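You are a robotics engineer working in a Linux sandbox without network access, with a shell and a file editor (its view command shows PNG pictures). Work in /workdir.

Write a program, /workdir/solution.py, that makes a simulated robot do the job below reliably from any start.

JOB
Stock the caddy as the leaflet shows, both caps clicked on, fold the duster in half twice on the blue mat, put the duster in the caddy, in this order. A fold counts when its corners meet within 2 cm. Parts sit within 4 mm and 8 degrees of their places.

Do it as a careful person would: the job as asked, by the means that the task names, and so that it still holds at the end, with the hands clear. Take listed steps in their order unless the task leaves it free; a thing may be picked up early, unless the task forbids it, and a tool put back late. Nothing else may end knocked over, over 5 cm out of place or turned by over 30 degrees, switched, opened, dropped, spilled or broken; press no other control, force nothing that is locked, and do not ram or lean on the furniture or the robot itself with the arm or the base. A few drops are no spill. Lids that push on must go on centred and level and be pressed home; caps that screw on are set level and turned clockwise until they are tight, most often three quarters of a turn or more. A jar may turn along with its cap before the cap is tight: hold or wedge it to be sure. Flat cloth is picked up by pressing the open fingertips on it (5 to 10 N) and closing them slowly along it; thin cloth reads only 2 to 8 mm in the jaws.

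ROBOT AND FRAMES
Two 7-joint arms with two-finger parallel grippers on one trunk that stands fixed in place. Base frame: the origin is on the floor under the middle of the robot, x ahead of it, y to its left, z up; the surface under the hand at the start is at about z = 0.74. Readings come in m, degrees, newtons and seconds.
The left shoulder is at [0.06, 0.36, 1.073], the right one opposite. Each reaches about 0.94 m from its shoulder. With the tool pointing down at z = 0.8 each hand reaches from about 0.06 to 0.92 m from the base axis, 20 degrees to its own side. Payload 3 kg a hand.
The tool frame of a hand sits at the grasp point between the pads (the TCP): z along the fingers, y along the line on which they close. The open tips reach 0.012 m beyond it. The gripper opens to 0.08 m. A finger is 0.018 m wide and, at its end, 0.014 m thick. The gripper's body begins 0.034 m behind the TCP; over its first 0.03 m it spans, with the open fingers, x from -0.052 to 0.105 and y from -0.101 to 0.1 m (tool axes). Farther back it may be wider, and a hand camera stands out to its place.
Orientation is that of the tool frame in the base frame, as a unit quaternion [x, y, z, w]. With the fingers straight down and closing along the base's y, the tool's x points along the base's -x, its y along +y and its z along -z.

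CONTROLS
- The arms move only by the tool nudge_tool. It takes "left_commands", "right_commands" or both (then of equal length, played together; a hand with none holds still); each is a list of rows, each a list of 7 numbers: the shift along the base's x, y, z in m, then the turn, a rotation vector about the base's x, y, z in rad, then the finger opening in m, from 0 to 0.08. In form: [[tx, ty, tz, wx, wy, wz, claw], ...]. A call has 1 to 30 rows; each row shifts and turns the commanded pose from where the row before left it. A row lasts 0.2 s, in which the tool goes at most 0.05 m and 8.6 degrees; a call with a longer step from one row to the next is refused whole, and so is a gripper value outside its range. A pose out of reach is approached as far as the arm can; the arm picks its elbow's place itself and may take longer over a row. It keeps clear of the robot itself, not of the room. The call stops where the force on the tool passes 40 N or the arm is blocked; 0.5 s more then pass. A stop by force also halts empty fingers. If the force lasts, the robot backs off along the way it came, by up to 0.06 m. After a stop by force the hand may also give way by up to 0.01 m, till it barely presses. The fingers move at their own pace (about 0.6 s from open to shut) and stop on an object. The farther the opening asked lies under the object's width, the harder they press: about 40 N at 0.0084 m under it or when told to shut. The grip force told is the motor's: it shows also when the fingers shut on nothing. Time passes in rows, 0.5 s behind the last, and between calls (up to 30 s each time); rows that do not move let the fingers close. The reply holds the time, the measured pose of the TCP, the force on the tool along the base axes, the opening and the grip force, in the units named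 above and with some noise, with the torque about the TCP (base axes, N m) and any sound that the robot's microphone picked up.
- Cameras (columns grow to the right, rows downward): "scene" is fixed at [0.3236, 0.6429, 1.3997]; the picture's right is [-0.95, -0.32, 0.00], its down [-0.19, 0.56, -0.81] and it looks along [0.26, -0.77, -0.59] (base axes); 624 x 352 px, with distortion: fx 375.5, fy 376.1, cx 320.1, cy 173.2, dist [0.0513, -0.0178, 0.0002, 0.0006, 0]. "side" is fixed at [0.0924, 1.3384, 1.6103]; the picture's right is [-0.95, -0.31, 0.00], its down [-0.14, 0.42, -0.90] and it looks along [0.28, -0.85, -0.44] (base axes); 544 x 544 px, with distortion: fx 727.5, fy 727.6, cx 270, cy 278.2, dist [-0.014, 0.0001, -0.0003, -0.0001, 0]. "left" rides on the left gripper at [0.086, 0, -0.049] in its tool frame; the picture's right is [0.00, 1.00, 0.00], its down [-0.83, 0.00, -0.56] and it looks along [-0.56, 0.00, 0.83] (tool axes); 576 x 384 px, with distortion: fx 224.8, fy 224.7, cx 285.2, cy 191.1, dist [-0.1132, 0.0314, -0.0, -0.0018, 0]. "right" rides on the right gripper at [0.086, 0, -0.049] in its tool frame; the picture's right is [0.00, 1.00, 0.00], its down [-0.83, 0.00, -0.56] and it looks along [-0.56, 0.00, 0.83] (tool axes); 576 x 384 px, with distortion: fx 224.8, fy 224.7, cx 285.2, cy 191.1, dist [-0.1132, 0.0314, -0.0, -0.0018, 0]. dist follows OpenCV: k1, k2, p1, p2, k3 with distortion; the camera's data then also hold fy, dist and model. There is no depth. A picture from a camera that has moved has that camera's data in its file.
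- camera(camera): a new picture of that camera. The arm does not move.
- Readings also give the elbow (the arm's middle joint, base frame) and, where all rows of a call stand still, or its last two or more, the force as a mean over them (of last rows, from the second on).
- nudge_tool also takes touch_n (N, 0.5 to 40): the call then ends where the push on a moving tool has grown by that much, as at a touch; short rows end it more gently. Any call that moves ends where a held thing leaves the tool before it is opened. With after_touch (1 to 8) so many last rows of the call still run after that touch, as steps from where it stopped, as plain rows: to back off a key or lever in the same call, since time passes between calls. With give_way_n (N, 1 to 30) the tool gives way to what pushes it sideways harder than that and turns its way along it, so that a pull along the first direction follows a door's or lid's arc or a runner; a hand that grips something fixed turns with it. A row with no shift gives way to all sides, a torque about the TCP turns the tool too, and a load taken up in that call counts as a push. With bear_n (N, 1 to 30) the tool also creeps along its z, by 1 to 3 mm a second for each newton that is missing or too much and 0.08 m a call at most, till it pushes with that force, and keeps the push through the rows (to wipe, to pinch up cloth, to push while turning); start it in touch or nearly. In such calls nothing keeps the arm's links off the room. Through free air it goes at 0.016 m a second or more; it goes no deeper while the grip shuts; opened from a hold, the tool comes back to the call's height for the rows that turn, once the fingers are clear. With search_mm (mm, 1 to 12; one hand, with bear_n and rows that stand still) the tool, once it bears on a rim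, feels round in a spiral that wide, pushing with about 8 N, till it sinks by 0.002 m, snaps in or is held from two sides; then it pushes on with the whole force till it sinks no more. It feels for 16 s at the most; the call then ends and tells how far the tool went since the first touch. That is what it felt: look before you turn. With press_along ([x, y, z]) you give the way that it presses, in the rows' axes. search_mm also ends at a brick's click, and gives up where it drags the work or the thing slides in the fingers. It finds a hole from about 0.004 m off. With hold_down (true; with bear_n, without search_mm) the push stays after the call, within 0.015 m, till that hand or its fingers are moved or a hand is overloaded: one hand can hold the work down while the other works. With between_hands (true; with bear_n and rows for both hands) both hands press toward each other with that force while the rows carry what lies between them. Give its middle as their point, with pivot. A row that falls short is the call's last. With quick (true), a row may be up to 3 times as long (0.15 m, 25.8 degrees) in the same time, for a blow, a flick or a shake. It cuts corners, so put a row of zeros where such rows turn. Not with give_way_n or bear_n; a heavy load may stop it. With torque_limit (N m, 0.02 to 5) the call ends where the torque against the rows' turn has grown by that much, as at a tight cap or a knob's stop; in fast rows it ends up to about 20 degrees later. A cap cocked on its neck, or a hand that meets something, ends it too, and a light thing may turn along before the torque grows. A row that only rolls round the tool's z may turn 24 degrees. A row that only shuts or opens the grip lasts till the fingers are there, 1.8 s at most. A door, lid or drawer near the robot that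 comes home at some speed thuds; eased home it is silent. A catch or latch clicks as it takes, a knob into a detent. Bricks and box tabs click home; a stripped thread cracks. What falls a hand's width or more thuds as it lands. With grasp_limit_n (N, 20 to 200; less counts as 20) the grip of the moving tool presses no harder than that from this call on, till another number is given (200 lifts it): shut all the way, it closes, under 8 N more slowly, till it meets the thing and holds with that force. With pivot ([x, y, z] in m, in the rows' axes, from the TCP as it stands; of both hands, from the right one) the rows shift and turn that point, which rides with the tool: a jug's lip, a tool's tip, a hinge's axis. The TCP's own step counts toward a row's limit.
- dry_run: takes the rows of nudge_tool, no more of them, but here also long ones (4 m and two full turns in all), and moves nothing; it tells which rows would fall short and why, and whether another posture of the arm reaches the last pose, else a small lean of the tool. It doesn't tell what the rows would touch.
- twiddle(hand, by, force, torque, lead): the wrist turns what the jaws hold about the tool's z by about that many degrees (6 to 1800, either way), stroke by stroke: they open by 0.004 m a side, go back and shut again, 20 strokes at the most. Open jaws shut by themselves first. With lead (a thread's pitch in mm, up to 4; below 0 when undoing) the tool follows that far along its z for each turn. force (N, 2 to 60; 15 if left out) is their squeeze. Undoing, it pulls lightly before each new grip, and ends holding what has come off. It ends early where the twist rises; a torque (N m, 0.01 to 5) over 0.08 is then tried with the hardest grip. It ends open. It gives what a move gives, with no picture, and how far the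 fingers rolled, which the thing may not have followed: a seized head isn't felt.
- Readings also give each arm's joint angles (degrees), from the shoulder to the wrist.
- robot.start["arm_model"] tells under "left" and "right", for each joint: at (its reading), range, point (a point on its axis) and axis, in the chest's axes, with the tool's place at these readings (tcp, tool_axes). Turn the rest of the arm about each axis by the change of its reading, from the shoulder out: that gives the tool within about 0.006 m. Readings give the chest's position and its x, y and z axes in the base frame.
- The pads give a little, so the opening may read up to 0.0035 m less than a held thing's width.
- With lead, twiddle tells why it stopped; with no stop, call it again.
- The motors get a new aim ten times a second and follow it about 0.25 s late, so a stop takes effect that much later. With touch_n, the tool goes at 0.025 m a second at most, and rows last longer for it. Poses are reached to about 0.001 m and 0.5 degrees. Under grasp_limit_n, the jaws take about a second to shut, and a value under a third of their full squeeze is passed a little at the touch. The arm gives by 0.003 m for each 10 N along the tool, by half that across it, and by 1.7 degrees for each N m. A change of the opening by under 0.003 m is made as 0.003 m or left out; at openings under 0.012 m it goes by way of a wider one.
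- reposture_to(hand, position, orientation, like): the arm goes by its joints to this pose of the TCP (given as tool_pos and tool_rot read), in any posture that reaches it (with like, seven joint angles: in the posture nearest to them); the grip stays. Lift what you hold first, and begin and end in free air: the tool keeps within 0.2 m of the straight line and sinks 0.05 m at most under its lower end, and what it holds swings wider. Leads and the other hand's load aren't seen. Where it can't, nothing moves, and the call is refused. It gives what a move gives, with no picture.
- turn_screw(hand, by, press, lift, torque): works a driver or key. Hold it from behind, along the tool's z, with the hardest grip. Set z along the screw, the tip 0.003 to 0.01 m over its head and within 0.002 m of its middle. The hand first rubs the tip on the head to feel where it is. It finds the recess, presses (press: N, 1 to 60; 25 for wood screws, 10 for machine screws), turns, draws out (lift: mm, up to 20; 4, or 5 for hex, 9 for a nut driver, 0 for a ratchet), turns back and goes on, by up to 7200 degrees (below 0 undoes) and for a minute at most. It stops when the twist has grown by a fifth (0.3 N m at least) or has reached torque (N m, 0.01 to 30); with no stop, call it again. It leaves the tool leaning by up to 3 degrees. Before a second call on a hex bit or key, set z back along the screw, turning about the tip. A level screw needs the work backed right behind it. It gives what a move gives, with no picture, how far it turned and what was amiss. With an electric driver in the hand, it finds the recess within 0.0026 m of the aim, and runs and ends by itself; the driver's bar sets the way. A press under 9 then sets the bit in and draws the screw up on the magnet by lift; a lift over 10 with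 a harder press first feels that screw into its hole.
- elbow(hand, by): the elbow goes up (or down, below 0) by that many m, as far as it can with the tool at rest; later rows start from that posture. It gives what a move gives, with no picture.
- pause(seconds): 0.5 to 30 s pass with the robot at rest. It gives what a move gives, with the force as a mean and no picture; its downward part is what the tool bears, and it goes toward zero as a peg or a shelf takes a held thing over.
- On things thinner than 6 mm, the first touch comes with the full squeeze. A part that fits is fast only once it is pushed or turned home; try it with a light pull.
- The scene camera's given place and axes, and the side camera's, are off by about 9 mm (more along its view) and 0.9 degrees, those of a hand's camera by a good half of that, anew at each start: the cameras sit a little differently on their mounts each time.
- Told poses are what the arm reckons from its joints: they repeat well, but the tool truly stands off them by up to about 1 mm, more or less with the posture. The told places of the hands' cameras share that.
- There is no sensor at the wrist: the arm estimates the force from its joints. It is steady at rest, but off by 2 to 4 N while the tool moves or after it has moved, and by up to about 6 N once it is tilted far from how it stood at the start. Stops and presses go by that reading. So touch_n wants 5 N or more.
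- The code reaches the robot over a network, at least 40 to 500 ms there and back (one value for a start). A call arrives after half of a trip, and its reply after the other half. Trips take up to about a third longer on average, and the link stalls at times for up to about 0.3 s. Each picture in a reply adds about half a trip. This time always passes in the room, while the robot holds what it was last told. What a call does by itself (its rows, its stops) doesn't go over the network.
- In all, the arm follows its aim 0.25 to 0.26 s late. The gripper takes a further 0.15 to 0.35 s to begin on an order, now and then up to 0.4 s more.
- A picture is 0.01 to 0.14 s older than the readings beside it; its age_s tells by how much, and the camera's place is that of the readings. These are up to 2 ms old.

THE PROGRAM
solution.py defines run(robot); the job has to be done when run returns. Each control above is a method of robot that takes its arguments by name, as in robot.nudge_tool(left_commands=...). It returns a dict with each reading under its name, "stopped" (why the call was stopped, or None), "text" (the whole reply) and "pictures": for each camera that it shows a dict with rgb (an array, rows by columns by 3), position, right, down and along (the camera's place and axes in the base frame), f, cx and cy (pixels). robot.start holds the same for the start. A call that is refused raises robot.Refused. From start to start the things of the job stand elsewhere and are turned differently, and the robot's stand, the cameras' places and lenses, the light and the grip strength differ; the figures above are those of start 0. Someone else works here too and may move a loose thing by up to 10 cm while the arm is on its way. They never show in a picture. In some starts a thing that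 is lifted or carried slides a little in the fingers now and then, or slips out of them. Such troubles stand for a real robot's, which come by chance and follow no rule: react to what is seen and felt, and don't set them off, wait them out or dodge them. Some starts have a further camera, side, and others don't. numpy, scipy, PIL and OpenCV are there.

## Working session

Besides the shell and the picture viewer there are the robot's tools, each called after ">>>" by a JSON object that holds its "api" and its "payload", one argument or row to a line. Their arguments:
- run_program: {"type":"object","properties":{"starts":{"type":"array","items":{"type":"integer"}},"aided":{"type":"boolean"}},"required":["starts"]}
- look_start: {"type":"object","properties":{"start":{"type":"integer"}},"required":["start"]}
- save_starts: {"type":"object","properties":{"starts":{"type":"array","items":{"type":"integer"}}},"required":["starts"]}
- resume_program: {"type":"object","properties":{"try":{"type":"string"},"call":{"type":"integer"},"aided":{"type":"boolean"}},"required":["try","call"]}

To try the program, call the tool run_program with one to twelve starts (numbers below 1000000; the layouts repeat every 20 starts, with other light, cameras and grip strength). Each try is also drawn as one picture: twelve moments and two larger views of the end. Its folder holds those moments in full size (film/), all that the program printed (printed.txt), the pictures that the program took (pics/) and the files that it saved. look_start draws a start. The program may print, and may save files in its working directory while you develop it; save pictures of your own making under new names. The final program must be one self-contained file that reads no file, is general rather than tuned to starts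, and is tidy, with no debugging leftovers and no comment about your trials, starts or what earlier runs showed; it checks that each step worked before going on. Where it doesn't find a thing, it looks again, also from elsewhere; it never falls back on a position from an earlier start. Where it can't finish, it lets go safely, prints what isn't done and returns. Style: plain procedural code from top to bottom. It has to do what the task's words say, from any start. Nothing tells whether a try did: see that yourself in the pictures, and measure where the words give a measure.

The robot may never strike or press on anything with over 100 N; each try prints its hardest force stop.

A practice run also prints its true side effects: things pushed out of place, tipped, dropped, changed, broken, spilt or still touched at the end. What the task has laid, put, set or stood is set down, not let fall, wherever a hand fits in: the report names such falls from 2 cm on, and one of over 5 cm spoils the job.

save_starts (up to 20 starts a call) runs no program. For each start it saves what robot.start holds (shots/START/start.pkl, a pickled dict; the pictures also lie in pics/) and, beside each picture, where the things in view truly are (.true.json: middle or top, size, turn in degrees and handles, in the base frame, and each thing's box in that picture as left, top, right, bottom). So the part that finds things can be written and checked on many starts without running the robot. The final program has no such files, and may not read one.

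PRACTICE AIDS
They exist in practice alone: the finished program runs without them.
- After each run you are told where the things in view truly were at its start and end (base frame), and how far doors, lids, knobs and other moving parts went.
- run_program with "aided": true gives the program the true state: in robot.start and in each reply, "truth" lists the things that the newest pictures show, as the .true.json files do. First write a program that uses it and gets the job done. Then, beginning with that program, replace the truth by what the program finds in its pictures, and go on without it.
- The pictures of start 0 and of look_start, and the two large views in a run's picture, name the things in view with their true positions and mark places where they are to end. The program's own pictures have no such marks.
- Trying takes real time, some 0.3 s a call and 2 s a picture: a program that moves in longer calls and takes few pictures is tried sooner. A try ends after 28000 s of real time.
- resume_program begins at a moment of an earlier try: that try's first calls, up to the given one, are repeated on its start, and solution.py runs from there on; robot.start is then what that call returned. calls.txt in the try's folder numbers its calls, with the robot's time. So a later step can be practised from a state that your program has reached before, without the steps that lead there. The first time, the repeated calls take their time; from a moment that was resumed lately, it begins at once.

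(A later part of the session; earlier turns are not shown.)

>>> {"api": "run_program", "payload": {
  "starts": [0,21,22,3,24,46,27,48,129,30,33,19],
  "aided": true
}}

```text
start 0: the program ran to its end; ended at 1351 s after 551 calls; force stops 0; side effects: none; picture: runs/062_start0/film.png
truly, at the start (base frame, m): screen spray middle [0.549, -0.174, 0.788], turned -157.0 degrees; swab tube middle [0.684, -0.127, 0.775], turned -128.0 degrees; dusting brush middle [0.543, -0.12, 0.777], turned 13.0 degrees; key cleaner middle [0.614, -0.233, 0.78], turned -129.0 degrees; spray cap middle [0.63, -0.159, 0.753], turned -90.0 degrees; tube cap middle [0.448, -0.2, 0.748], turned 142.0 degrees; duster middle [0.535, -0.015, 0.761], its own corners [[0.499, -0.024, 0.741], [0.554, -0.106, 0.741], [0.501, -0.079, 0.779], [0.604, 0.065, 0.741]], 18% lying open; blue mat top [0.747, -0.157, 0.74], turned -90.0 degrees; caddy top [0.542, -0.386, 0.744], turned -90.0 degrees; caddy middle [0.574, -0.386, 0.752], turned -90.0 degrees; keyboard middle [0.29, -0.708, 1.044], turned -180.0 degrees
truly, at the end (base frame, m): screen spray middle [0.667, -0.32, 0.792], turned -154.0 degrees; swab tube middle [0.665, -0.37, 0.779], turned -135.0 degrees; dusting brush middle [0.666, -0.415, 0.781], turned 11.0 degrees; key cleaner middle [0.667, -0.456, 0.784], turned -144.0 degrees; spray cap middle [0.667, -0.32, 0.831], turned -114.0 degrees; tube cap middle [0.665, -0.37, 0.815], turned 149.0 degrees; duster middle [0.538, -0.397, 0.75], its own corners [[0.459, -0.364, 0.745], [0.527, -0.391, 0.747], [0.483, -0.323, 0.754], [0.471, -0.323, 0.745]], 28% lying open; blue mat top [0.747, -0.157, 0.74], turned -90.0 degrees; caddy top [0.542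, -0.385, 0.744], turned -90.0 degrees; caddy middle [0.574, -0.385, 0.752], turned -90.0 degrees; postal box right lid wing middle [0.49, 0.394, 0.741], turned to 0.0 degrees (shut 90.0, open 0.0); postal box right back ear middle [0.48, 0.5, 0.741], turned to 0.0 degrees (shut 90.0, open 0.0); postal box lid middle [0.602, 0.397, 0.741], turned to 0.0 degrees (shut 90.0, open 0.0); postal box back wall middle [0.602, 0.499, 0.741], turned to -0.0 degrees (shut 90.0, open 0.0); postal box right side middle [0.48, 0.607, 0.741], turned to 0.0 degrees (shut 90.0, open 0.0); postal box lid flap middle [0.602, 0.3, 0.741], turned to 0.0 degrees (shut 90.0, open 0.0)
truly, parts that move: postal box right lid wing turns from 90 (shut) to 0 (open) degrees: 0 at the start, 0 to 0 on the way, 0 at the end; postal box lid flap turns from 90 (shut) to 0 (open) degrees: 0 at the start, 0 to 0 on the way, 0 at the end; postal box right back ear turns from 90 (shut) to 0 (open) degrees: 0 at the start, 0 to 0 on the way, 0 at the end; postal box lid turns from 90 (shut) to 0 (open) degrees: 0 at the start, 0 to 0 on the way, 0 at the end; postal box back wall turns from 90 (shut) to 0 (open) degrees: -0 at the start, -0 to -0 on the way, -0 at the end; postal box right side turns from 90 (shut) to 0 (open) degrees: 0 at the start, 0 to 0 on the way, 0 at the end; postal box left lid wing turns from 90 (shut) to 0 (open) degrees: 0 at the start, 0 to 0 on the way, 0 at the end; postal box left back ear turns from 90 (shut) to 0 (open) degrees: 0 at the start, 0 to 0 on the way, 0 at the end

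start 21: the program ran to its end; ended at 238 s after 82 calls; force stops 1, the hardest at 43 N; side effects: ck cap is still touched; picture: runs/062_start21/film.png
truly, at the start (base frame, m): screen spray middle [0.753, -0.2, 0.788], turned -52.0 degrees; swab tube middle [0.622, -0.233, 0.775], turned 135.0 degrees; dusting brush middle [0.793, -0.371, 0.777], turned 138.0 degrees; key cleaner middle [0.768, -0.295, 0.78], turned -116.0 degrees; spray cap middle [0.69, -0.203, 0.753], turned 39.0 degrees; tube cap middle [0.583, -0.135, 0.748], turned 86.0 degrees; duster middle [0.605, 0.035, 0.766], its own corners [[0.566, 0.007, 0.741], [0.628, -0.037, 0.741], [0.588, -0.048, 0.756], [0.628, 0.112, 0.741]], 17% lying open; blue mat top [0.747, -0.157, 0.74], turned -90.0 degrees; caddy top [0.542, -0.386, 0.744], turned -90.0 degrees; caddy middle [0.574, -0.386, 0.752], turned -90.0 degrees; postal box lid flap middle [0.602, 0.3, 0.741], turned to 0.0 degrees (shut 90.0, open 0.0); postal box right lid wing middle [0.49, 0.394, 0.741], turned to 0.0 degrees (shut 90.0, open 0.0); keyboard middle [0.29, -0.708, 1.044], turned -180.0 degrees; postal box lid middle [0.602, 0.397, 0.741], turned to 0.0 degrees (shut 90.0, open 0.0); postal box left lid wing middle [0.714, 0.394, 0.741], turned to 0.0 degrees (shut 90.0, open 0.0); caddy leaflet middle [0.924, -0.058, 0.873], turned -98.0 degrees
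truly, at the end (base frame, m): screen spray middle [0.666, -0.319, 0.792], turned -51.0 degrees; swab tube middle [0.622, -0.233, 0.775], turned 135.0 degrees; dusting brush middle [0.793, -0.371, 0.777], turned 138.0 degrees; key cleaner middle [0.768, -0.295, 0.78], turned -116.0 degrees; spray cap middle [0.666, -0.319, 0.894], turned -58.0 degrees; tube cap middle [0.583, -0.135, 0.748], turned 86.0 degrees; duster middle [0.605, 0.035, 0.766], its own corners [[0.566, 0.007, 0.741], [0.628, -0.037, 0.741], [0.588, -0.048, 0.756], [0.628, 0.112, 0.741]], 17% lying open; blue mat top [0.747, -0.157, 0.74], turned -90.0 degrees; caddy top [0.542, -0.385, 0.744], turned -90.0 degrees; caddy middle [0.574, -0.385, 0.752], turned -90.0 degrees; caddy leaflet middle [0.924, -0.058, 0.873], turned -98.0 degrees; postal box right lid wing middle [0.49, 0.394, 0.741], turned to 0.0 degrees (shut 90.0, open 0.0); postal box lid flap middle [0.602, 0.3, 0.741], turned to 0.0 degrees (shut 90.0, open 0.0); postal box right back ear middle [0.48, 0.5, 0.741], turned to 0.0 degrees (shut 90.0, open 0.0); postal box lid middle [0.602, 0.397, 0.741], turned to 0.0 degrees (shut 90.0, open 0.0)
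truly, parts that move: postal box lid flap turns from 90 (shut) to 0 (open) degrees: 0 at the start, 0 to 0 on the way, 0 at the end; postal box right lid wing turns from 90 (shut) to 0 (open) degrees: 0 at the start, 0 to 0 on the way, 0 at the end; postal box lid turns from 90 (shut) to 0 (open) degrees: 0 at the start, 0 to 0 on the way, 0 at the end; postal box left lid wing turns from 90 (shut) to 0 (open) degrees: 0 at the start, 0 to 0 on the way, 0 at the end; postal box right back ear turns from 90 (shut) to 0 (open) degrees: 0 at the start, 0 to 0 on the way, 0 at the end

start 22: the program ran to its end; ended at 1000 s after 419 calls; force stops 26, the hardest at 55 N; side effects: none; picture: runs/062_start22/film.png
truly, at the start (base frame, m): screen spray middle [0.645, -0.112, 0.788], turned -2.0 degrees; swab tube middle [0.859, -0.442, 0.775], turned -165.0 degrees; dusting brush middle [0.79, -0.149, 0.777], turned -145.0 degrees; key cleaner middle [0.836, -0.268, 0.78], turned -106.0 degrees; spray cap middle [0.564, -0.124, 0.753], turned -67.0 degrees; tube cap middle [0.682, -0.165, 0.748], turned -146.0 degrees; duster middle [0.65, 0.013, 0.765], its own corners [[0.609, 0.004, 0.741], [0.631, -0.064, 0.741], [0.585, -0.053, 0.741], [0.716, 0.047, 0.741]], 18% lying open; blue mat top [0.847, -0.157, 0.74], turned -90.0 degrees; caddy top [0.631, -0.347, 0.744], turned -130.0 degrees; postal box lid flap middle [0.702, 0.3, 0.741], turned to 0.0 degrees (shut 90.0, open 0.0); caddy middle [0.655, -0.368, 0.752], turned -130.0 degrees; postal box right lid wing middle [0.59, 0.394, 0.741], turned to 0.0 degrees (shut 90.0, open 0.0); keyboard middle [0.39, -0.708, 1.044], turned -180.0 degrees; postal box lid middle [0.702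, 0.397, 0.741], turned to 0.0 degrees (shut 90.0, open 0.0); postal box left lid wing middle [0.814, 0.394, 0.741], turned to 0.0 degrees (shut 90.0, open 0.0); postal box right back ear middle [0.58, 0.5, 0.741], turned to 0.0 degrees (shut 90.0, open 0.0)
truly, at the end (base frame, m): screen spray middle [0.769, -0.376, 0.792], turned -11.0 degrees; swab tube middle [0.737, -0.416, 0.779], turned -126.0 degrees; dusting brush middle [0.707, -0.451, 0.781], turned -155.0 degrees; key cleaner middle [0.679, -0.482, 0.784], turned 124.0 degrees; spray cap middle [0.769, -0.376, 0.831], turned -62.0 degrees; tube cap middle [0.737, -0.416, 0.815], turned -146.0 degrees; duster middle [0.642, 0.005, 0.75], its own corners [[0.709, 0.141, 0.744], [0.775, -0.117, 0.746], [0.537, -0.111, 0.753], [0.536, 0.114, 0.741]], 63% lying open; blue mat top [0.847, -0.157, 0.74], turned -90.0 degrees; caddy top [0.631, -0.347, 0.744], turned -130.0 degrees; postal box right lid wing middle [0.59, 0.394, 0.741], turned to 0.0 degrees (shut 90.0, open 0.0); postal box right back ear middle [0.58, 0.5, 0.741], turned to 0.0 degrees (shut 90.0, open 0.0); caddy middle [0.655, -0.368, 0.752], turned -130.0 degrees; postal box right side middle [0.58, 0.607, 0.741], turned to 0.0 degrees (shut 90.0, open 0.0); postal box lid flap middle [0.702, 0.3, 0.741], turned to 0.0 degrees (shut 90.0, open 0.0); postal box lid middle [0.702, 0.397, 0.741], turned to 0.0 degrees (shut 90.0, open 0.0); postal box back wall middle [0.702, 0.499, 0.741], turned to -0.0 degrees (shut 90.0, open 0.0)
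truly, parts that move: postal box lid flap turns from 90 (shut) to 0 (open) degrees: 0 at the start, 0 to 0 on the way, 0 at the end; postal box right lid wing turns from 90 (shut) to 0 (open) degrees: 0 at the start, 0 to 0 on the way, 0 at the end; postal box lid turns from 90 (shut) to 0 (open) degrees: 0 at the start, 0 to 0 on the way, 0 at the end; postal box left lid wing turns from 90 (shut) to 0 (open) degrees: 0 at the start, 0 to 0 on the way, 0 at the end; postal box right back ear turns from 90 (shut) to 0 (open) degrees: 0 at the start, 0 to 0 on the way, 0 at the end; tool box lid turns from 0 (shut) to 105 (open) degrees: -0 at the start, -0 to -0 on the way, -0 at the end; postal box right side turns from 90 (shut) to 0 (open) degrees: 0 at the start, 0 to 0 on the way, 0 at the end; postal box back wall turns from 90 (shut) to 0 (open) degrees: -0 at the start, -0 to -0 on the way, -0 at the end

start 3: the program ran to its end; ended at 1529 s after 565 calls; force stops 0; side effects: none; picture: runs/062_start3/film.png
truly, at the start (base frame, m): screen spray middle [0.723, -0.2, 0.788], turned -55.0 degrees; swab tube middle [0.868, -0.382, 0.775], turned -39.0 degrees; dusting brush middle [0.623, -0.211, 0.777], turned -85.0 degrees; key cleaner middle [0.758, -0.328, 0.78], turned -106.0 degrees; spray cap middle [0.605, -0.152, 0.753], turned 168.0 degrees; tube cap middle [0.56, -0.218, 0.748], turned -87.0 degrees; duster middle [0.589, 0.047, 0.76], its own corners [[0.56, 0.029, 0.741], [0.615, -0.031, 0.741], [0.54, -0.002, 0.757], [0.647, 0.125, 0.748]], 23% lying open; blue mat top [0.747, -0.157, 0.74], turned -90.0 degrees; caddy top [0.542, -0.386, 0.744], turned -90.0 degrees; caddy middle [0.574, -0.386, 0.752],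 turned -90.0 degrees; postal box lid flap middle [0.602, 0.3, 0.741], turned to 0.0 degrees (shut 90.0, open 0.0); keyboard middle [0.29, -0.708, 1.044], turned -180.0 degrees; postal box lid middle [0.602, 0.397, 0.741], turned to 0.0 degrees (shut 90.0, open 0.0); postal box right lid wing middle [0.49, 0.394, 0.741], turned to 0.0 degrees (shut 90.0, open 0.0); postal box left lid wing middle [0.714, 0.394, 0.741], turned to 0.0 degrees (shut 90.0, open 0.0)
truly, at the end (base frame, m): screen spray middle [0.666, -0.32, 0.792], turned -50.0 degrees; swab tube middle [0.667, -0.371, 0.779], turned 29.0 degrees; dusting brush middle [0.666, -0.415, 0.781], turned 60.0 degrees; key cleaner middle [0.667, -0.457, 0.784], turned -87.0 degrees; spray cap middle [0.666, -0.32, 0.831], turned 164.0 degrees; tube cap middle [0.667, -0.371, 0.815], turned 76.0 degrees; duster middle [0.537, -0.383, 0.749], its own corners [[0.474, -0.312, 0.749], [0.5, -0.321, 0.749], [0.467, -0.335, 0.766], [0.477, -0.311, 0.748]], 26% lying open; blue mat top [0.747, -0.157, 0.74], turned -90.0 degrees; caddy top [0.542, -0.386, 0.744], turned -90.0 degrees; caddy middle [0.574, -0.386, 0.752], turned -90.0 degrees; postal box right lid wing middle [0.49, 0.394, 0.741], turned to 0.0 degrees (shut 90.0, open 0.0); postal box right back ear middle [0.48, 0.5, 0.741], turned to 0.0 degrees (shut 90.0, open 0.0); postal box lid middle [0.602, 0.397, 0.741], turned to 0.0 degrees (shut 90.0, open 0.0); postal box back wall middle [0.602, 0.499, 0.741], turned to -0.0 degrees (shut 90.0, open 0.0); postal box lid flap middle [0.602, 0.3, 0.741], turned to 0.0 degrees (shut 90.0, open 0.0); postal box middle [0.602, 0.607, 0.741], turned -180.0 degrees
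truly, parts that move: postal box lid flap turns from 90 (shut) to 0 (open) degrees: 0 at the start, 0 to 0 on the way, 0 at the end; postal box lid turns from 90 (shut) to 0 (open) degrees: 0 at the start, 0 to 0 on the way, 0 at the end; postal box right lid wing turns from 90 (shut) to 0 (open) degrees: 0 at the start, 0 to 0 on the way, 0 at the end; postal box left lid wing turns from 90 (shut) to 0 (open) degrees: 0 at the start, 0 to 0 on the way, 0 at the end; postal box right back ear turns from 90 (shut) to 0 (open) degrees: 0 at the start, 0 to 0 on the way, 0 at the end; postal box back wall turns from 90 (shut) to 0 (open) degrees: -0 at the start, -0 to -0 on the way, -0 at the end; postal box right side turns from 90 (shut) to 0 (open) degrees: 0 at the start, 0 to 0 on the way, 0 at the end; postal box left back ear turns from 90 (shut) to 0 (open) degrees: 0 at the start, 0 to 0 on the way, 0 at the end

start 24: the program ran to its end; ended at 1422 s after 521 calls; force stops 2, the hardest at 40 N; side effects: none; picture: runs/062_start24/film.png
truly, at the start (base frame, m): screen spray middle [0.437, -0.24, 0.788], turned 23.0 degrees; swab tube middle [0.598, -0.274, 0.775], turned 95.0 degrees; dusting brush middle [0.524, -0.213, 0.777], turned 43.0 degrees; key cleaner middle [0.531, -0.341, 0.78], turned -100.0 degrees; spray cap middle [0.22, -0.231, 0.753], turned -96.0 degrees; tube cap middle [0.243, -0.134, 0.748], turned 131.0 degrees; duster middle [0.455, 0.002, 0.76], its own corners [[0.42, -0.008, 0.741], [0.476, -0.066, 0.741], [0.437, -0.082, 0.772], [0.509, 0.114, 0.742]], 24% lying open; blue mat top [0.547, -0.157, 0.74], turned -90.0 degrees; caddy top [0.342, -0.386, 0.744], turned -90.0 degrees; caddy middle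 [0.374, -0.386, 0.752], turned -90.0 degrees; caddy leaflet middle [0.755, -0.204, 0.873], turned -96.0 degrees
truly, at the end (base frame, m): screen spray middle [0.465, -0.321, 0.792], turned -18.0 degrees; swab tube middle [0.467, -0.37, 0.779], turned 130.0 degrees; dusting brush middle [0.466, -0.415, 0.781], turned -170.0 degrees; key cleaner middle [0.466, -0.457, 0.784], turned -55.0 degrees; spray cap middle [0.465, -0.321, 0.831], turned -99.0 degrees; tube cap middle [0.467, -0.37, 0.815], turned -6.0 degrees; duster middle [0.333, -0.371, 0.749], its own corners [[0.262, -0.303, 0.753], [0.268, -0.3, 0.753], [0.265, -0.332, 0.753], [0.267, -0.309, 0.748]], 27% lying open; blue mat top [0.547, -0.157, 0.74], turned -90.0 degrees; caddy top [0.342, -0.385, 0.744], turned -90.0 degrees; caddy middle [0.374, -0.385, 0.752], turned -90.0 degrees; postal box lid middle [0.402, 0.397, 0.741], turned to 0.0 degrees (shut 90.0, open 0.0); postal box left lid wing middle [0.514, 0.394, 0.741], turned to 0.0 degrees (shut 90.0, open 0.0); postal box back wall middle [0.402, 0.499, 0.741], turned to -0.0 degrees (shut 90.0, open 0.0); postal box left back ear middle [0.524, 0.5, 0.741], turned to 0.0 degrees (shut 90.0, open 0.0); postal box lid flap middle [0.402, 0.3, 0.741], turned to 0.0 degrees (shut 90.0, open 0.0); postal box right lid wing middle [0.29, 0.394, 0.741], turned to 0.0 degrees (shut 90.0, open 0.0)
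truly, parts that move: postal box lid flap turns from 90 (shut) to 0 (open) degrees: 0 at the start, 0 to 0 on the way, 0 at the end; postal box lid turns from 90 (shut) to 0 (open) degrees: 0 at the start, 0 to 0 on the way, 0 at the end; postal box left lid wing turns from 90 (shut) to 0 (open) degrees: 0 at the start, 0 to 0 on the way, 0 at the end; postal box right lid wing turns from 90 (shut) to 0 (open) degrees: 0 at the start, 0 to 0 on the way, 0 at the end; postal box back wall turns from 90 (shut) to 0 (open) degrees: -0 at the start, -0 to -0 on the way, -0 at the end; postal box left back ear turns from 90 (shut) to 0 (open) degrees: 0 at the start, 0 to 0 on the way, 0 at the end; postal box right back ear turns from 90 (shut) to 0 (open) degrees: 0 at the start, 0 to 0 on the way, 0 at the end

start 46: the program ran to its end; ended at 1688 s after 656 calls; force stops 0; side effects: none; picture: runs/062_start46/film.png
truly, at the start (base frame, m): screen spray middle [0.63, -0.144, 0.788], turned 158.0 degrees; swab tube middle [0.754, -0.235, 0.775], turned -166.0 degrees; dusting brush middle [0.777, -0.17, 0.777], turned -19.0 degrees; key cleaner middle [0.8, -0.255, 0.78], turned -94.0 degrees; spray cap middle [0.517, -0.117, 0.753], turned -142.0 degrees; tube cap middle [0.531, -0.169, 0.748], turned -62.0 degrees; duster middle [0.715, -0.009, 0.764], its own corners [[0.678, -0.031, 0.741], [0.734, -0.084, 0.741], [0.723, -0.106, 0.768], [0.758, 0.078, 0.741]], 20% lying open; blue mat top [0.797, -0.157, 0.74], turned -90.0 degrees; caddy top [0.592, -0.386, 0.744], turned -90.0 degrees; postal box lid flap middle [0.652, 0.3, 0.741], turned to 0.0 degrees (shut 90.0, open 0.0); caddy middle [0.624, -0.386, 0.752], turned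 -90.0 degrees; postal box lid middle [0.652, 0.397, 0.741], turned to 0.0 degrees (shut 90.0, open 0.0); keyboard middle [0.34, -0.708, 1.044], turned -180.0 degrees; postal box left lid wing middle [0.764, 0.394, 0.741], turned to 0.0 degrees (shut 90.0, open 0.0); postal box right lid wing middle [0.54, 0.394, 0.741], turned to 0.0 degrees (shut 90.0, open 0.0); postal box back wall middle [0.652, 0.499, 0.741], turned to -0.0 degrees (shut 90.0, open 0.0)
truly, at the end (base frame, m): screen spray middle [0.717, -0.318, 0.792], turned 155.0 degrees; swab tube middle [0.717, -0.37, 0.779], turned -108.0 degrees; dusting brush middle [0.717, -0.415, 0.781], turned -9.0 degrees; key cleaner middle [0.717, -0.457, 0.784], turned -28.0 degrees; spray cap middle [0.717, -0.318, 0.831], turned -146.0 degrees; tube cap middle [0.717, -0.37, 0.815], turned -53.0 degrees; duster middle [0.594, -0.384, 0.749], its own corners [[0.522, -0.316, 0.749], [0.531, -0.33, 0.76], [0.53, -0.317, 0.748], [0.547, -0.314, 0.746]], 28% lying open; blue mat top [0.797, -0.157, 0.74], turned -90.0 degrees; caddy top [0.592, -0.385, 0.744], turned -90.0 degrees; caddy middle [0.624, -0.385, 0.752], turned -90.0 degrees; postal box right lid wing middle [0.54, 0.394, 0.741], turned to 0.0 degrees (shut 90.0, open 0.0); postal box right back ear middle [0.53, 0.5, 0.741], turned to 0.0 degrees (shut 90.0, open 0.0); postal box right side middle [0.53, 0.607, 0.741], turned to 0.0 degrees (shut 90.0, open 0.0); postal box lid middle [0.652, 0.397, 0.741], turned to 0.0 degrees (shut 90.0, open 0.0); postal box back wall middle [0.652, 0.499, 0.741], turned to -0.0 degrees (shut 90.0, open 0.0); postal box lid flap middle [0.652, 0.3, 0.741], turned to 0.0 degrees (shut 90.0, open 0.0)
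truly, parts that move: postal box lid flap turns from 90 (shut) to 0 (open) degrees: 0 at the start, 0 to 0 on the way, 0 at the end; postal box lid turns from 90 (shut) to 0 (open) degrees: 0 at the start, 0 to 0 on the way, 0 at the end; postal box left lid wing turns from 90 (shut) to 0 (open) degrees: 0 at the start, 0 to 0 on the way, 0 at the end; postal box right lid wing turns from 90 (shut) to 0 (open) degrees: 0 at the start, 0 to 0 on the way, 0 at the end; postal box back wall turns from 90 (shut) to 0 (open) degrees: -0 at the start, -0 to -0 on the way, -0 at the end; postal box right back ear turns from 90 (shut) to 0 (open) degrees: 0 at the start, 0 to 0 on the way, 0 at the end; postal box right side turns from 90 (shut) to 0 (open) degrees: 0 at the start, 0 to 0 on the way, 0 at the end; postal box left back ear turns from 90 (shut) to 0 (open) degrees: 0 at the start, 0 to 0 on the way, 0 at the end

start 27: the program ran to its end; ended at 1444 s after 536 calls; force stops 7, the hardest at 40 N; side effects: none; picture: runs/062_start27/film.png
truly, at the start (base frame, m): screen spray middle [0.763, -0.359, 0.788], turned -55.0 degrees; swab tube middle [0.66, -0.232, 0.775], turned 79.0 degrees; dusting brush middle [0.809, -0.509, 0.777], turned 51.0 degrees; key cleaner middle [0.811, -0.426, 0.78], turned -109.0 degrees; spray cap middle [0.602, -0.262, 0.753], turned -36.0 degrees; tube cap middle [0.724, -0.271, 0.748], turned -45.0 degrees; duster middle [0.55, -0.064, 0.759], its own corners [[0.517, -0.094, 0.741], [0.597, -0.125, 0.741], [0.531, -0.134, 0.785], [0.576, 0.036, 0.741]], 18% lying open; blue mat top [0.747, -0.258, 0.74], turned -90.0 degrees; caddy top [0.542, -0.486, 0.744], turned -90.0 degrees; caddy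 middle [0.574, -0.486, 0.752], turned -90.0 degrees; postal box lid flap middle [0.602, 0.2, 0.741], turned to 0.0 degrees (shut 90.0, open 0.0); keyboard middle [0.29, -0.808, 1.044], turned -180.0 degrees; postal box lid middle [0.602, 0.297, 0.741], turned to 0.0 degrees (shut 90.0, open 0.0); postal box right lid wing middle [0.49, 0.294, 0.741], turned to 0.0 degrees (shut 90.0, open 0.0)
truly, at the end (base frame, m): screen spray middle [0.666, -0.42, 0.792], turned -59.0 degrees; swab tube middle [0.666, -0.47, 0.779], turned 57.0 degrees; dusting brush middle [0.666, -0.515, 0.781], turned 71.0 degrees; key cleaner middle [0.667, -0.557, 0.784], turned 147.0 degrees; spray cap middle [0.666, -0.42, 0.831], turned -43.0 degrees; tube cap middle [0.666, -0.47, 0.815], turned -26.0 degrees; duster middle [0.599, -0.07, 0.743], its own corners [[0.715, 0.069, 0.741], [0.732, -0.197, 0.742], [0.462, -0.205, 0.746], [0.471, 0.031, 0.741]], 88% lying open; blue mat top [0.747, -0.258, 0.74], turned -90.0 degrees; caddy top [0.542, -0.485, 0.744], turned -90.0 degrees; postal box right back ear middle [0.48, 0.4, 0.741], turned to 0.0 degrees (shut 90.0, open 0.0); postal box right lid wing middle [0.49, 0.294, 0.741], turned to 0.0 degrees (shut 90.0, open 0.0); postal box right side middle [0.48, 0.507, 0.741], turned to 0.0 degrees (shut 90.0, open 0.0); postal box back wall middle [0.602, 0.399, 0.741], turned to -0.0 degrees (shut 90.0, open 0.0); caddy middle [0.574, -0.485, 0.752], turned -90.0 degrees; postal box lid middle [0.602, 0.297, 0.741], turned to 0.0 degrees (shut 90.0, open 0.0); postal box middle [0.602, 0.507, 0.741], turned -180.0 degrees
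truly, parts that move: postal box lid flap turns from 90 (shut) to 0 (open) degrees: 0 at the start, 0 to 0 on the way, 0 at the end; postal box lid turns from 90 (shut) to 0 (open) degrees: 0 at the start, 0 to 0 on the way, 0 at the end; postal box right lid wing turns from 90 (shut) to 0 (open) degrees: 0 at the start, 0 to 0 on the way, 0 at the end; postal box right back ear turns from 90 (shut) to 0 (open) degrees: 0 at the start, 0 to 0 on the way, 0 at the end; postal box right side turns from 90 (shut) to 0 (open) degrees: 0 at the start, 0 to 0 on the way, 0 at the end; postal box back wall turns from 90 (shut) to 0 (open) degrees: -0 at the start, -0 to -0 on the way, -0 at the end; postal box left lid wing turns from 90 (shut) to 0 (open) degrees: 0 at the start, 0 to 0 on the way, 0 at the end; postal box left back ear turns from 90 (shut) to 0 (open) degrees: 0 at the start, 0 to 0 on the way, 0 at the end

start 48: the program ran to its end; ended at 1323 s after 468 calls; force stops 0; side effects: none; picture: runs/062_start48/film.png
truly, at the start (base frame, m): screen spray middle [0.484, -0.179, 0.788], turned 106.0 degrees; swab tube middle [0.786, -0.459, 0.775], turned -138.0 degrees; dusting brush middle [0.734, -0.191, 0.777], turned 115.0 degrees; key cleaner middle [0.781, -0.252, 0.78], turned -81.0 degrees; spray cap middle [0.508, -0.259, 0.753], turned -116.0 degrees; tube cap middle [0.581, -0.21, 0.748], turned -85.0 degrees; duster middle [0.533, -0.033, 0.758], its own corners [[0.505, -0.061, 0.741], [0.575, -0.081, 0.741], [0.521, -0.103, 0.778], [0.525, 0.072, 0.743]], 19% lying open; blue mat top [0.747, -0.207, 0.74], turned -90.0 degrees; caddy top [0.542, -0.436, 0.744], turned -90.0 degrees; postal box lid flap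 middle [0.602, 0.25, 0.741], turned to 0.0 degrees (shut 90.0, open 0.0); keyboard middle [0.29, -0.758, 1.044], turned -180.0 degrees; caddy middle [0.574, -0.436, 0.752], turned -90.0 degrees; postal box right lid wing middle [0.49, 0.344, 0.741], turned to 0.0 degrees (shut 90.0, open 0.0); postal box lid middle [0.602, 0.347, 0.741], turned to 0.0 degrees (shut 90.0, open 0.0)
truly, at the end (base frame, m): screen spray middle [0.667, -0.37, 0.792], turned 96.0 degrees; swab tube middle [0.667, -0.42, 0.779], turned -137.0 degrees; dusting brush middle [0.666, -0.466, 0.781], turned -149.0 degrees; key cleaner middle [0.666, -0.508, 0.784], turned -171.0 degrees; spray cap middle [0.667, -0.37, 0.831], turned -116.0 degrees; tube cap middle [0.667, -0.42, 0.815], turned -78.0 degrees; duster middle [0.546, -0.441, 0.75], its own corners [[0.484, -0.371, 0.75], [0.488, -0.374, 0.75], [0.492, -0.371, 0.747], [0.485, -0.375, 0.746]], 25% lying open; blue mat top [0.747, -0.207, 0.74], turned -90.0 degrees; caddy top [0.542, -0.435, 0.744], turned -90.0 degrees; caddy middle [0.574, -0.435, 0.752], turned -90.0 degrees; postal box right lid wing middle [0.49, 0.344, 0.741], turned to 0.0 degrees (shut 90.0, open 0.0); postal box right back ear middle [0.48, 0.45, 0.741], turned to 0.0 degrees (shut 90.0, open 0.0); postal box lid middle [0.602, 0.347, 0.741], turned to 0.0 degrees (shut 90.0, open 0.0); postal box back wall middle [0.602, 0.449, 0.741], turned to -0.0 degrees (shut 90.0, open 0.0); postal box right side middle [0.48, 0.557, 0.741], turned to 0.0 degrees (shut 90.0, open 0.0); postal box lid flap middle [0.602, 0.25, 0.741], turned to 0.0 degrees (shut 90.0, open 0.0)
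truly, parts that move: postal box lid flap turns from 90 (shut) to 0 (open) degrees: 0 at the start, 0 to 0 on the way, 0 at the end; postal box right lid wing turns from 90 (shut) to 0 (open) degrees: 0 at the start, 0 to 0 on the way, 0 at the end; postal box lid turns from 90 (shut) to 0 (open) degrees: 0 at the start, 0 to 0 on the way, 0 at the end; postal box right back ear turns from 90 (shut) to 0 (open) degrees: 0 at the start, 0 to 0 on the way, 0 at the end; postal box back wall turns from 90 (shut) to 0 (open) degrees: -0 at the start, -0 to -0 on the way, -0 at the end; postal box right side turns from 90 (shut) to 0 (open) degrees: 0 at the start, 0 to 0 on the way, 0 at the end; postal box left lid wing turns from 90 (shut) to 0 (open) degrees: 0 at the start, 0 to 0 on the way, 0 at the end; postal box left back ear turns from 90 (shut) to 0 (open) degrees: 0 at the start, 0 to 0 on the way, 0 at the end

start 129: the program ran to its end; ended at 1435 s after 566 calls; force stops 0; side effects: none; picture: runs/062_start129/film.png
truly, at the start (base frame, m): screen spray middle [0.732, -0.237, 0.788], turned 84.0 degrees; swab tube middle [0.839, -0.24, 0.775], turned 143.0 degrees; dusting brush middle [0.601, -0.166, 0.777], turned -44.0 degrees; key cleaner middle [0.761, -0.296, 0.78], turned -63.0 degrees; spray cap middle [0.674, -0.256, 0.753], turned 139.0 degrees; tube cap middle [0.583, -0.232, 0.748], turned -80.0 degrees; duster middle [0.637, -0.011, 0.759], its own corners [[0.583, -0.021, 0.741], [0.643, -0.083, 0.741], [0.684, -0.11, 0.752], [0.697, 0.096, 0.741]], 32% lying open; blue mat top [0.797, -0.207, 0.74], turned -90.0 degrees; caddy top [0.592, -0.436, 0.744], turned -90.0 degrees; caddy middle [0.624, -0.436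, 0.752], turned -90.0 degrees; keyboard middle [0.34, -0.758, 1.044], turned -180.0 degrees; postal box lid flap middle [0.652, 0.25, 0.741], turned to 0.0 degrees (shut 90.0, open 0.0); postal box right lid wing middle [0.54, 0.344, 0.741], turned to 0.0 degrees (shut 90.0, open 0.0)
truly, at the end (base frame, m): screen spray middle [0.717, -0.368, 0.792], turned 81.0 degrees; swab tube middle [0.716, -0.42, 0.779], turned -123.0 degrees; dusting brush middle [0.715, -0.465, 0.781], turned -20.0 degrees; key cleaner middle [0.717, -0.506, 0.784], turned -156.0 degrees; spray cap middle [0.717, -0.368, 0.831], turned 137.0 degrees; tube cap middle [0.716, -0.42, 0.815], turned -44.0 degrees; duster middle [0.594, -0.437, 0.75], its own corners [[0.528, -0.366, 0.745], [0.521, -0.391, 0.745], [0.54, -0.37, 0.761], [0.545, -0.369, 0.757]], 27% lying open; blue mat top [0.797, -0.207, 0.74], turned -90.0 degrees; caddy top [0.592, -0.435, 0.744], turned -90.0 degrees; caddy middle [0.624, -0.435, 0.752], turned -90.0 degrees; postal box right lid wing middle [0.54, 0.344, 0.741], turned to 0.0 degrees (shut 90.0, open 0.0); postal box right back ear middle [0.53, 0.45, 0.741], turned to 0.0 degrees (shut 90.0, open 0.0); postal box right side middle [0.53, 0.557, 0.741], turned to 0.0 degrees (shut 90.0, open 0.0); postal box lid middle [0.652, 0.347, 0.741], turned to 0.0 degrees (shut 90.0, open 0.0); postal box back wall middle [0.652, 0.449, 0.741], turned to -0.0 degrees (shut 90.0, open 0.0); postal box lid flap middle [0.652, 0.25, 0.741], turned to 0.0 degrees (shut 90.0, open 0.0)
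truly, parts that move: postal box lid flap turns from 90 (shut) to 0 (open) degrees: 0 at the start, 0 to 0 on the way, 0 at the end; postal box right lid wing turns from 90 (shut) to 0 (open) degrees: 0 at the start, 0 to 0 on the way, 0 at the end; postal box right back ear turns from 90 (shut) to 0 (open) degrees: 0 at the start, 0 to 0 on the way, 0 at the end; postal box lid turns from 90 (shut) to 0 (open) degrees: 0 at the start, 0 to 0 on the way, 0 at the end; postal box right side turns from 90 (shut) to 0 (open) degrees: 0 at the start, 0 to 0 on the way, 0 at the end; postal box back wall turns from 90 (shut) to 0 (open) degrees: -0 at the start, -0 to -0 on the way, -0 at the end; postal box left lid wing turns from 90 (shut) to 0 (open) degrees: 0 at the start, 0 to 0 on the way, 0 at the end; postal box left back ear turns from 90 (shut) to 0 (open) degrees: 0 at the start, 0 to 0 on the way, 0 at the end

start 30: the program ran to its end; ended at 1128 s after 442 calls; force stops 0; side effects: none; picture: runs/062_start30/film.png
truly, at the start (base frame, m): screen spray middle [0.81, -0.245, 0.788], turned 131.0 degrees; swab tube middle [0.861, -0.35, 0.775], turned -165.0 degrees; dusting brush middle [0.53, -0.099, 0.777], turned -66.0 degrees; key cleaner middle [0.77, -0.356, 0.78], turned -123.0 degrees; spray cap middle [0.778, -0.184, 0.753], turned -50.0 degrees; tube cap middle [0.596, -0.17, 0.748], turned 161.0 degrees; duster middle [0.604, -0.04, 0.76], its own corners [[0.568, -0.051, 0.741], [0.624, -0.114, 0.741], [0.566, -0.116, 0.792], [0.665, 0.081, 0.742]], 25% lying open; blue mat top [0.797, -0.157, 0.74], turned -90.0 degrees; caddy top [0.632, -0.313, 0.744], turned 173.0 degrees; caddy middle [0.629, -0.345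, 0.752], turned 173.0 degrees; postal box lid flap middle [0.652, 0.3, 0.741], turned to 0.0 degrees (shut 90.0, open 0.0); keyboard middle [0.34, -0.708, 1.044], turned -180.0 degrees; postal box right lid wing middle [0.54, 0.394, 0.741], turned to 0.0 degrees (shut 90.0, open 0.0)
truly, at the end (base frame, m): screen spray middle [0.682, -0.444, 0.792], turned 124.0 degrees; swab tube middle [0.631, -0.439, 0.779], turned 159.0 degrees; dusting brush middle [0.588, -0.432, 0.781], turned -58.0 degrees; key cleaner middle [0.546, -0.428, 0.784], turned -124.0 degrees; spray cap middle [0.682, -0.444, 0.831], turned -47.0 degrees; tube cap middle [0.631, -0.439, 0.815], turned 32.0 degrees; duster middle [0.624, -0.314, 0.749], its own corners [[0.692, -0.26, 0.757], [0.675, -0.301, 0.749], [0.699, -0.261, 0.749], [0.7, -0.264, 0.745]], 26% lying open; blue mat top [0.797, -0.157, 0.74], turned -90.0 degrees; caddy top [0.632, -0.313, 0.744], turned 173.0 degrees; caddy middle [0.629, -0.345, 0.752], turned 173.0 degrees; postal box right lid wing middle [0.54, 0.394, 0.741], turned to 0.0 degrees (shut 90.0, open 0.0); postal box right back ear middle [0.53, 0.5, 0.741], turned to 0.0 degrees (shut 90.0, open 0.0); postal box right side middle [0.53, 0.607, 0.741], turned to 0.0 degrees (shut 90.0, open 0.0); postal box lid middle [0.652, 0.397, 0.741], turned to 0.0 degrees (shut 90.0, open 0.0); caddy leaflet middle [0.965, -0.08, 0.873], turned -90.0 degrees; postal box back wall middle [0.652, 0.499, 0.741], turned to -0.0 degrees (shut 90.0, open 0.0)
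truly, parts that move: postal box lid flap turns from 90 (shut) to 0 (open) degrees: 0 at the start, 0 to 0 on the way, 0 at the end; postal box right lid wing turns from 90 (shut) to 0 (open) degrees: 0 at the start, 0 to 0 on the way, 0 at the end; postal box right back ear turns from 90 (shut) to 0 (open) degrees: 0 at the start, 0 to 0 on the way, 0 at the end; tool box lid turns from 0 (shut) to 105 (open) degrees: -0 at the start, -0 to -0 on the way, -0 at the end; postal box right side turns from 90 (shut) to 0 (open) degrees: 0 at the start, 0 to 0 on the way, 0 at the end; postal box lid turns from 90 (shut) to 0 (open) degrees: 0 at the start, 0 to 0 on the way, 0 at the end; postal box back wall turns from 90 (shut) to 0 (open) degrees: -0 at the start, -0 to -0 on the way, -0 at the end; postal box left lid wing turns from 90 (shut) to 0 (open) degrees: 0 at the start, 0 to 0 on the way, 0 at the end

start 33: the program ran to its end; ended at 1228 s after 447 calls; force stops 0; side effects: none; picture: runs/062_start33/film.png
truly, at the start (base frame, m): screen spray middle [0.81, -0.144, 0.788], turned -19.0 degrees; swab tube middle [0.864, -0.22, 0.775], turned -90.0 degrees; dusting brush middle [0.678, -0.231, 0.777], turned 40.0 degrees; key cleaner middle [0.825, -0.323, 0.78], turned -90.0 degrees; spray cap middle [0.745, -0.296, 0.753], turned -104.0 degrees; tube cap middle [0.551, -0.259, 0.748], turned 80.0 degrees; duster middle [0.664, 0.009, 0.759], its own corners [[0.63, -0.017, 0.741], [0.711, -0.041, 0.741], [0.657, -0.063, 0.778], [0.684, 0.063, 0.744]], 19% lying open; blue mat top [0.797, -0.207, 0.74], turned -90.0 degrees; caddy top [0.592, -0.436, 0.744], turned -90.0 degrees; caddy middle [0.624, -0.436, 0.752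], turned -90.0 degrees; postal box lid flap middle [0.652, 0.25, 0.741], turned to 0.0 degrees (shut 90.0, open 0.0); keyboard middle [0.34, -0.758, 1.044], turned -180.0 degrees
truly, at the end (base frame, m): screen spray middle [0.716, -0.368, 0.792], turned -33.0 degrees; swab tube middle [0.717, -0.42, 0.779], turned -52.0 degrees; dusting brush middle [0.716, -0.466, 0.781], turned 49.0 degrees; key cleaner middle [0.717, -0.507, 0.784], turned -90.0 degrees; spray cap middle [0.716, -0.368, 0.831], turned -142.0 degrees; tube cap middle [0.717, -0.42, 0.815], turned 87.0 degrees; duster middle [0.611, -0.031, 0.744], its own corners [[0.533, 0.102, 0.745], [0.571, 0.101, 0.759], [0.549, -0.162, 0.744], [0.555, -0.174, 0.746]], 52% lying open; blue mat top [0.797, -0.207, 0.74], turned -90.0 degrees; caddy top [0.592, -0.435, 0.744], turned -90.0 degrees; postal box right lid wing middle [0.54, 0.344, 0.741], turned to 0.0 degrees (shut 90.0, open 0.0); postal box right back ear middle [0.53, 0.45, 0.741], turned to 0.0 degrees (shut 90.0, open 0.0); postal box right side middle [0.53, 0.557, 0.741], turned to 0.0 degrees (shut 90.0, open 0.0); postal box lid middle [0.652, 0.347, 0.741], turned to 0.0 degrees (shut 90.0, open 0.0); postal box back wall middle [0.652, 0.449, 0.741], turned to -0.0 degrees (shut 90.0, open 0.0); postal box lid flap middle [0.652, 0.25, 0.741], turned to 0.0 degrees (shut 90.0, open 0.0); postal box middle [0.652, 0.557, 0.741], turned -180.0 degrees
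truly, parts that move: postal box lid flap turns from 90 (shut) to 0 (open) degrees: 0 at the start, 0 to 0 on the way, 0 at the end; postal box right lid wing turns from 90 (shut) to 0 (open) degrees: 0 at the start, 0 to 0 on the way, 0 at the end; postal box right back ear turns from 90 (shut) to 0 (open) degrees: 0 at the start, 0 to 0 on the way, 0 at the end; postal box lid turns from 90 (shut) to 0 (open) degrees: 0 at the start, 0 to 0 on the way, 0 at the end; postal box right side turns from 90 (shut) to 0 (open) degrees: 0 at the start, 0 to 0 on the way, 0 at the end; postal box back wall turns from 90 (shut) to 0 (open) degrees: -0 at the start, -0 to -0 on the way, -0 at the end; postal box left lid wing turns from 90 (shut) to 0 (open) degrees: 0 at the start, 0 to 0 on the way, 0 at the end; postal box left back ear turns from 90 (shut) to 0 (open) degrees: 0 at the start, 0 to 0 on the way, 0 at the end

start 19: the program ran to its end; ended at 1277 s after 474 calls; force stops 0; side effects: none; picture: runs/062_start19/film.png
truly, at the start (base frame, m): screen spray middle [0.563, -0.121, 0.788], turned 157.0 degrees; swab tube middle [0.737, -0.403, 0.775], turned 131.0 degrees; dusting brush middle [0.551, -0.184, 0.777], turned -102.0 degrees; key cleaner middle [0.671, -0.267, 0.78], turned -101.0 degrees; spray cap middle [0.671, -0.123, 0.753], turned 158.0 degrees; tube cap middle [0.786, -0.288, 0.748], turned -46.0 degrees; duster middle [0.541, -0.046, 0.762], its own corners [[0.514, -0.042, 0.741], [0.591, -0.117, 0.741], [0.521, -0.105, 0.774], [0.537, 0.067, 0.741]], 22% lying open; blue mat top [0.747, -0.158, 0.74], turned -90.0 degrees; caddy top [0.542, -0.386, 0.744], turned -90.0 degrees; caddy middle [0.574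, -0.386, 0.752], turned -90.0 degrees; postal box lid flap middle [0.602, 0.3, 0.741], turned to 0.0 degrees (shut 90.0, open 0.0); postal box right lid wing middle [0.49, 0.394, 0.741], turned to 0.0 degrees (shut 90.0, open 0.0); postal box lid middle [0.602, 0.397, 0.741], turned to 0.0 degrees (shut 90.0, open 0.0); keyboard middle [0.29, -0.708, 1.044], turned 180.0 degrees
truly, at the end (base frame, m): screen spray middle [0.667, -0.319, 0.792], turned 150.0 degrees; swab tube middle [0.666, -0.37, 0.779], turned 126.0 degrees; dusting brush middle [0.666, -0.417, 0.781], turned -89.0 degrees; key cleaner middle [0.666, -0.458, 0.784], turned 136.0 degrees; spray cap middle [0.667, -0.319, 0.831], turned 154.0 degrees; tube cap middle [0.666, -0.37, 0.815], turned 60.0 degrees; duster middle [0.556, 0.021, 0.743], its own corners [[0.497, -0.124, 0.744], [0.481, 0.151, 0.746], [0.51, 0.166, 0.741], [0.49, -0.106, 0.745]], 52% lying open; blue mat top [0.747, -0.158, 0.74], turned -90.0 degrees; caddy top [0.542, -0.386, 0.744], turned -90.0 degrees; postal box right lid wing middle [0.49, 0.394, 0.741], turned to 0.0 degrees (shut 90.0, open 0.0); postal box right back ear middle [0.48, 0.5, 0.741], turned to 0.0 degrees (shut 90.0, open 0.0); postal box lid middle [0.602, 0.397, 0.741], turned to 0.0 degrees (shut 90.0, open 0.0); postal box back wall middle [0.602, 0.499, 0.741], turned to -0.0 degrees (shut 90.0, open 0.0); postal box right side middle [0.48, 0.607, 0.741], turned to 0.0 degrees (shut 90.0, open 0.0); postal box lid flap middle [0.602, 0.3, 0.741], turned to 0.0 degrees (shut 90.0, open 0.0); postal box middle [0.602, 0.607, 0.741], turned 180.0 degrees
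truly, parts that move: postal box lid flap turns from 90 (shut) to 0 (open) degrees: 0 at the start, 0 to 0 on the way, 0 at the end; postal box right lid wing turns from 90 (shut) to 0 (open) degrees: 0 at the start, 0 to 0 on the way, 0 at the end; postal box lid turns from 90 (shut) to 0 (open) degrees: 0 at the start, 0 to 0 on the way, 0 at the end; postal box right back ear turns from 90 (shut) to 0 (open) degrees: 0 at the start, 0 to 0 on the way, 0 at the end; postal box back wall turns from 90 (shut) to 0 (open) degrees: -0 at the start, -0 to -0 on the way, -0 at the end; postal box right side turns from 90 (shut) to 0 (open) degrees: 0 at the start, 0 to 0 on the way, 0 at the end; postal box left lid wing turns from 90 (shut) to 0 (open) degrees: 0 at the start, 0 to 0 on the way, 0 at the end; postal box left back ear turns from 90 (shut) to 0 (open) degrees: 0 at the start, 0 to 0 on the way, 0 at the end
```

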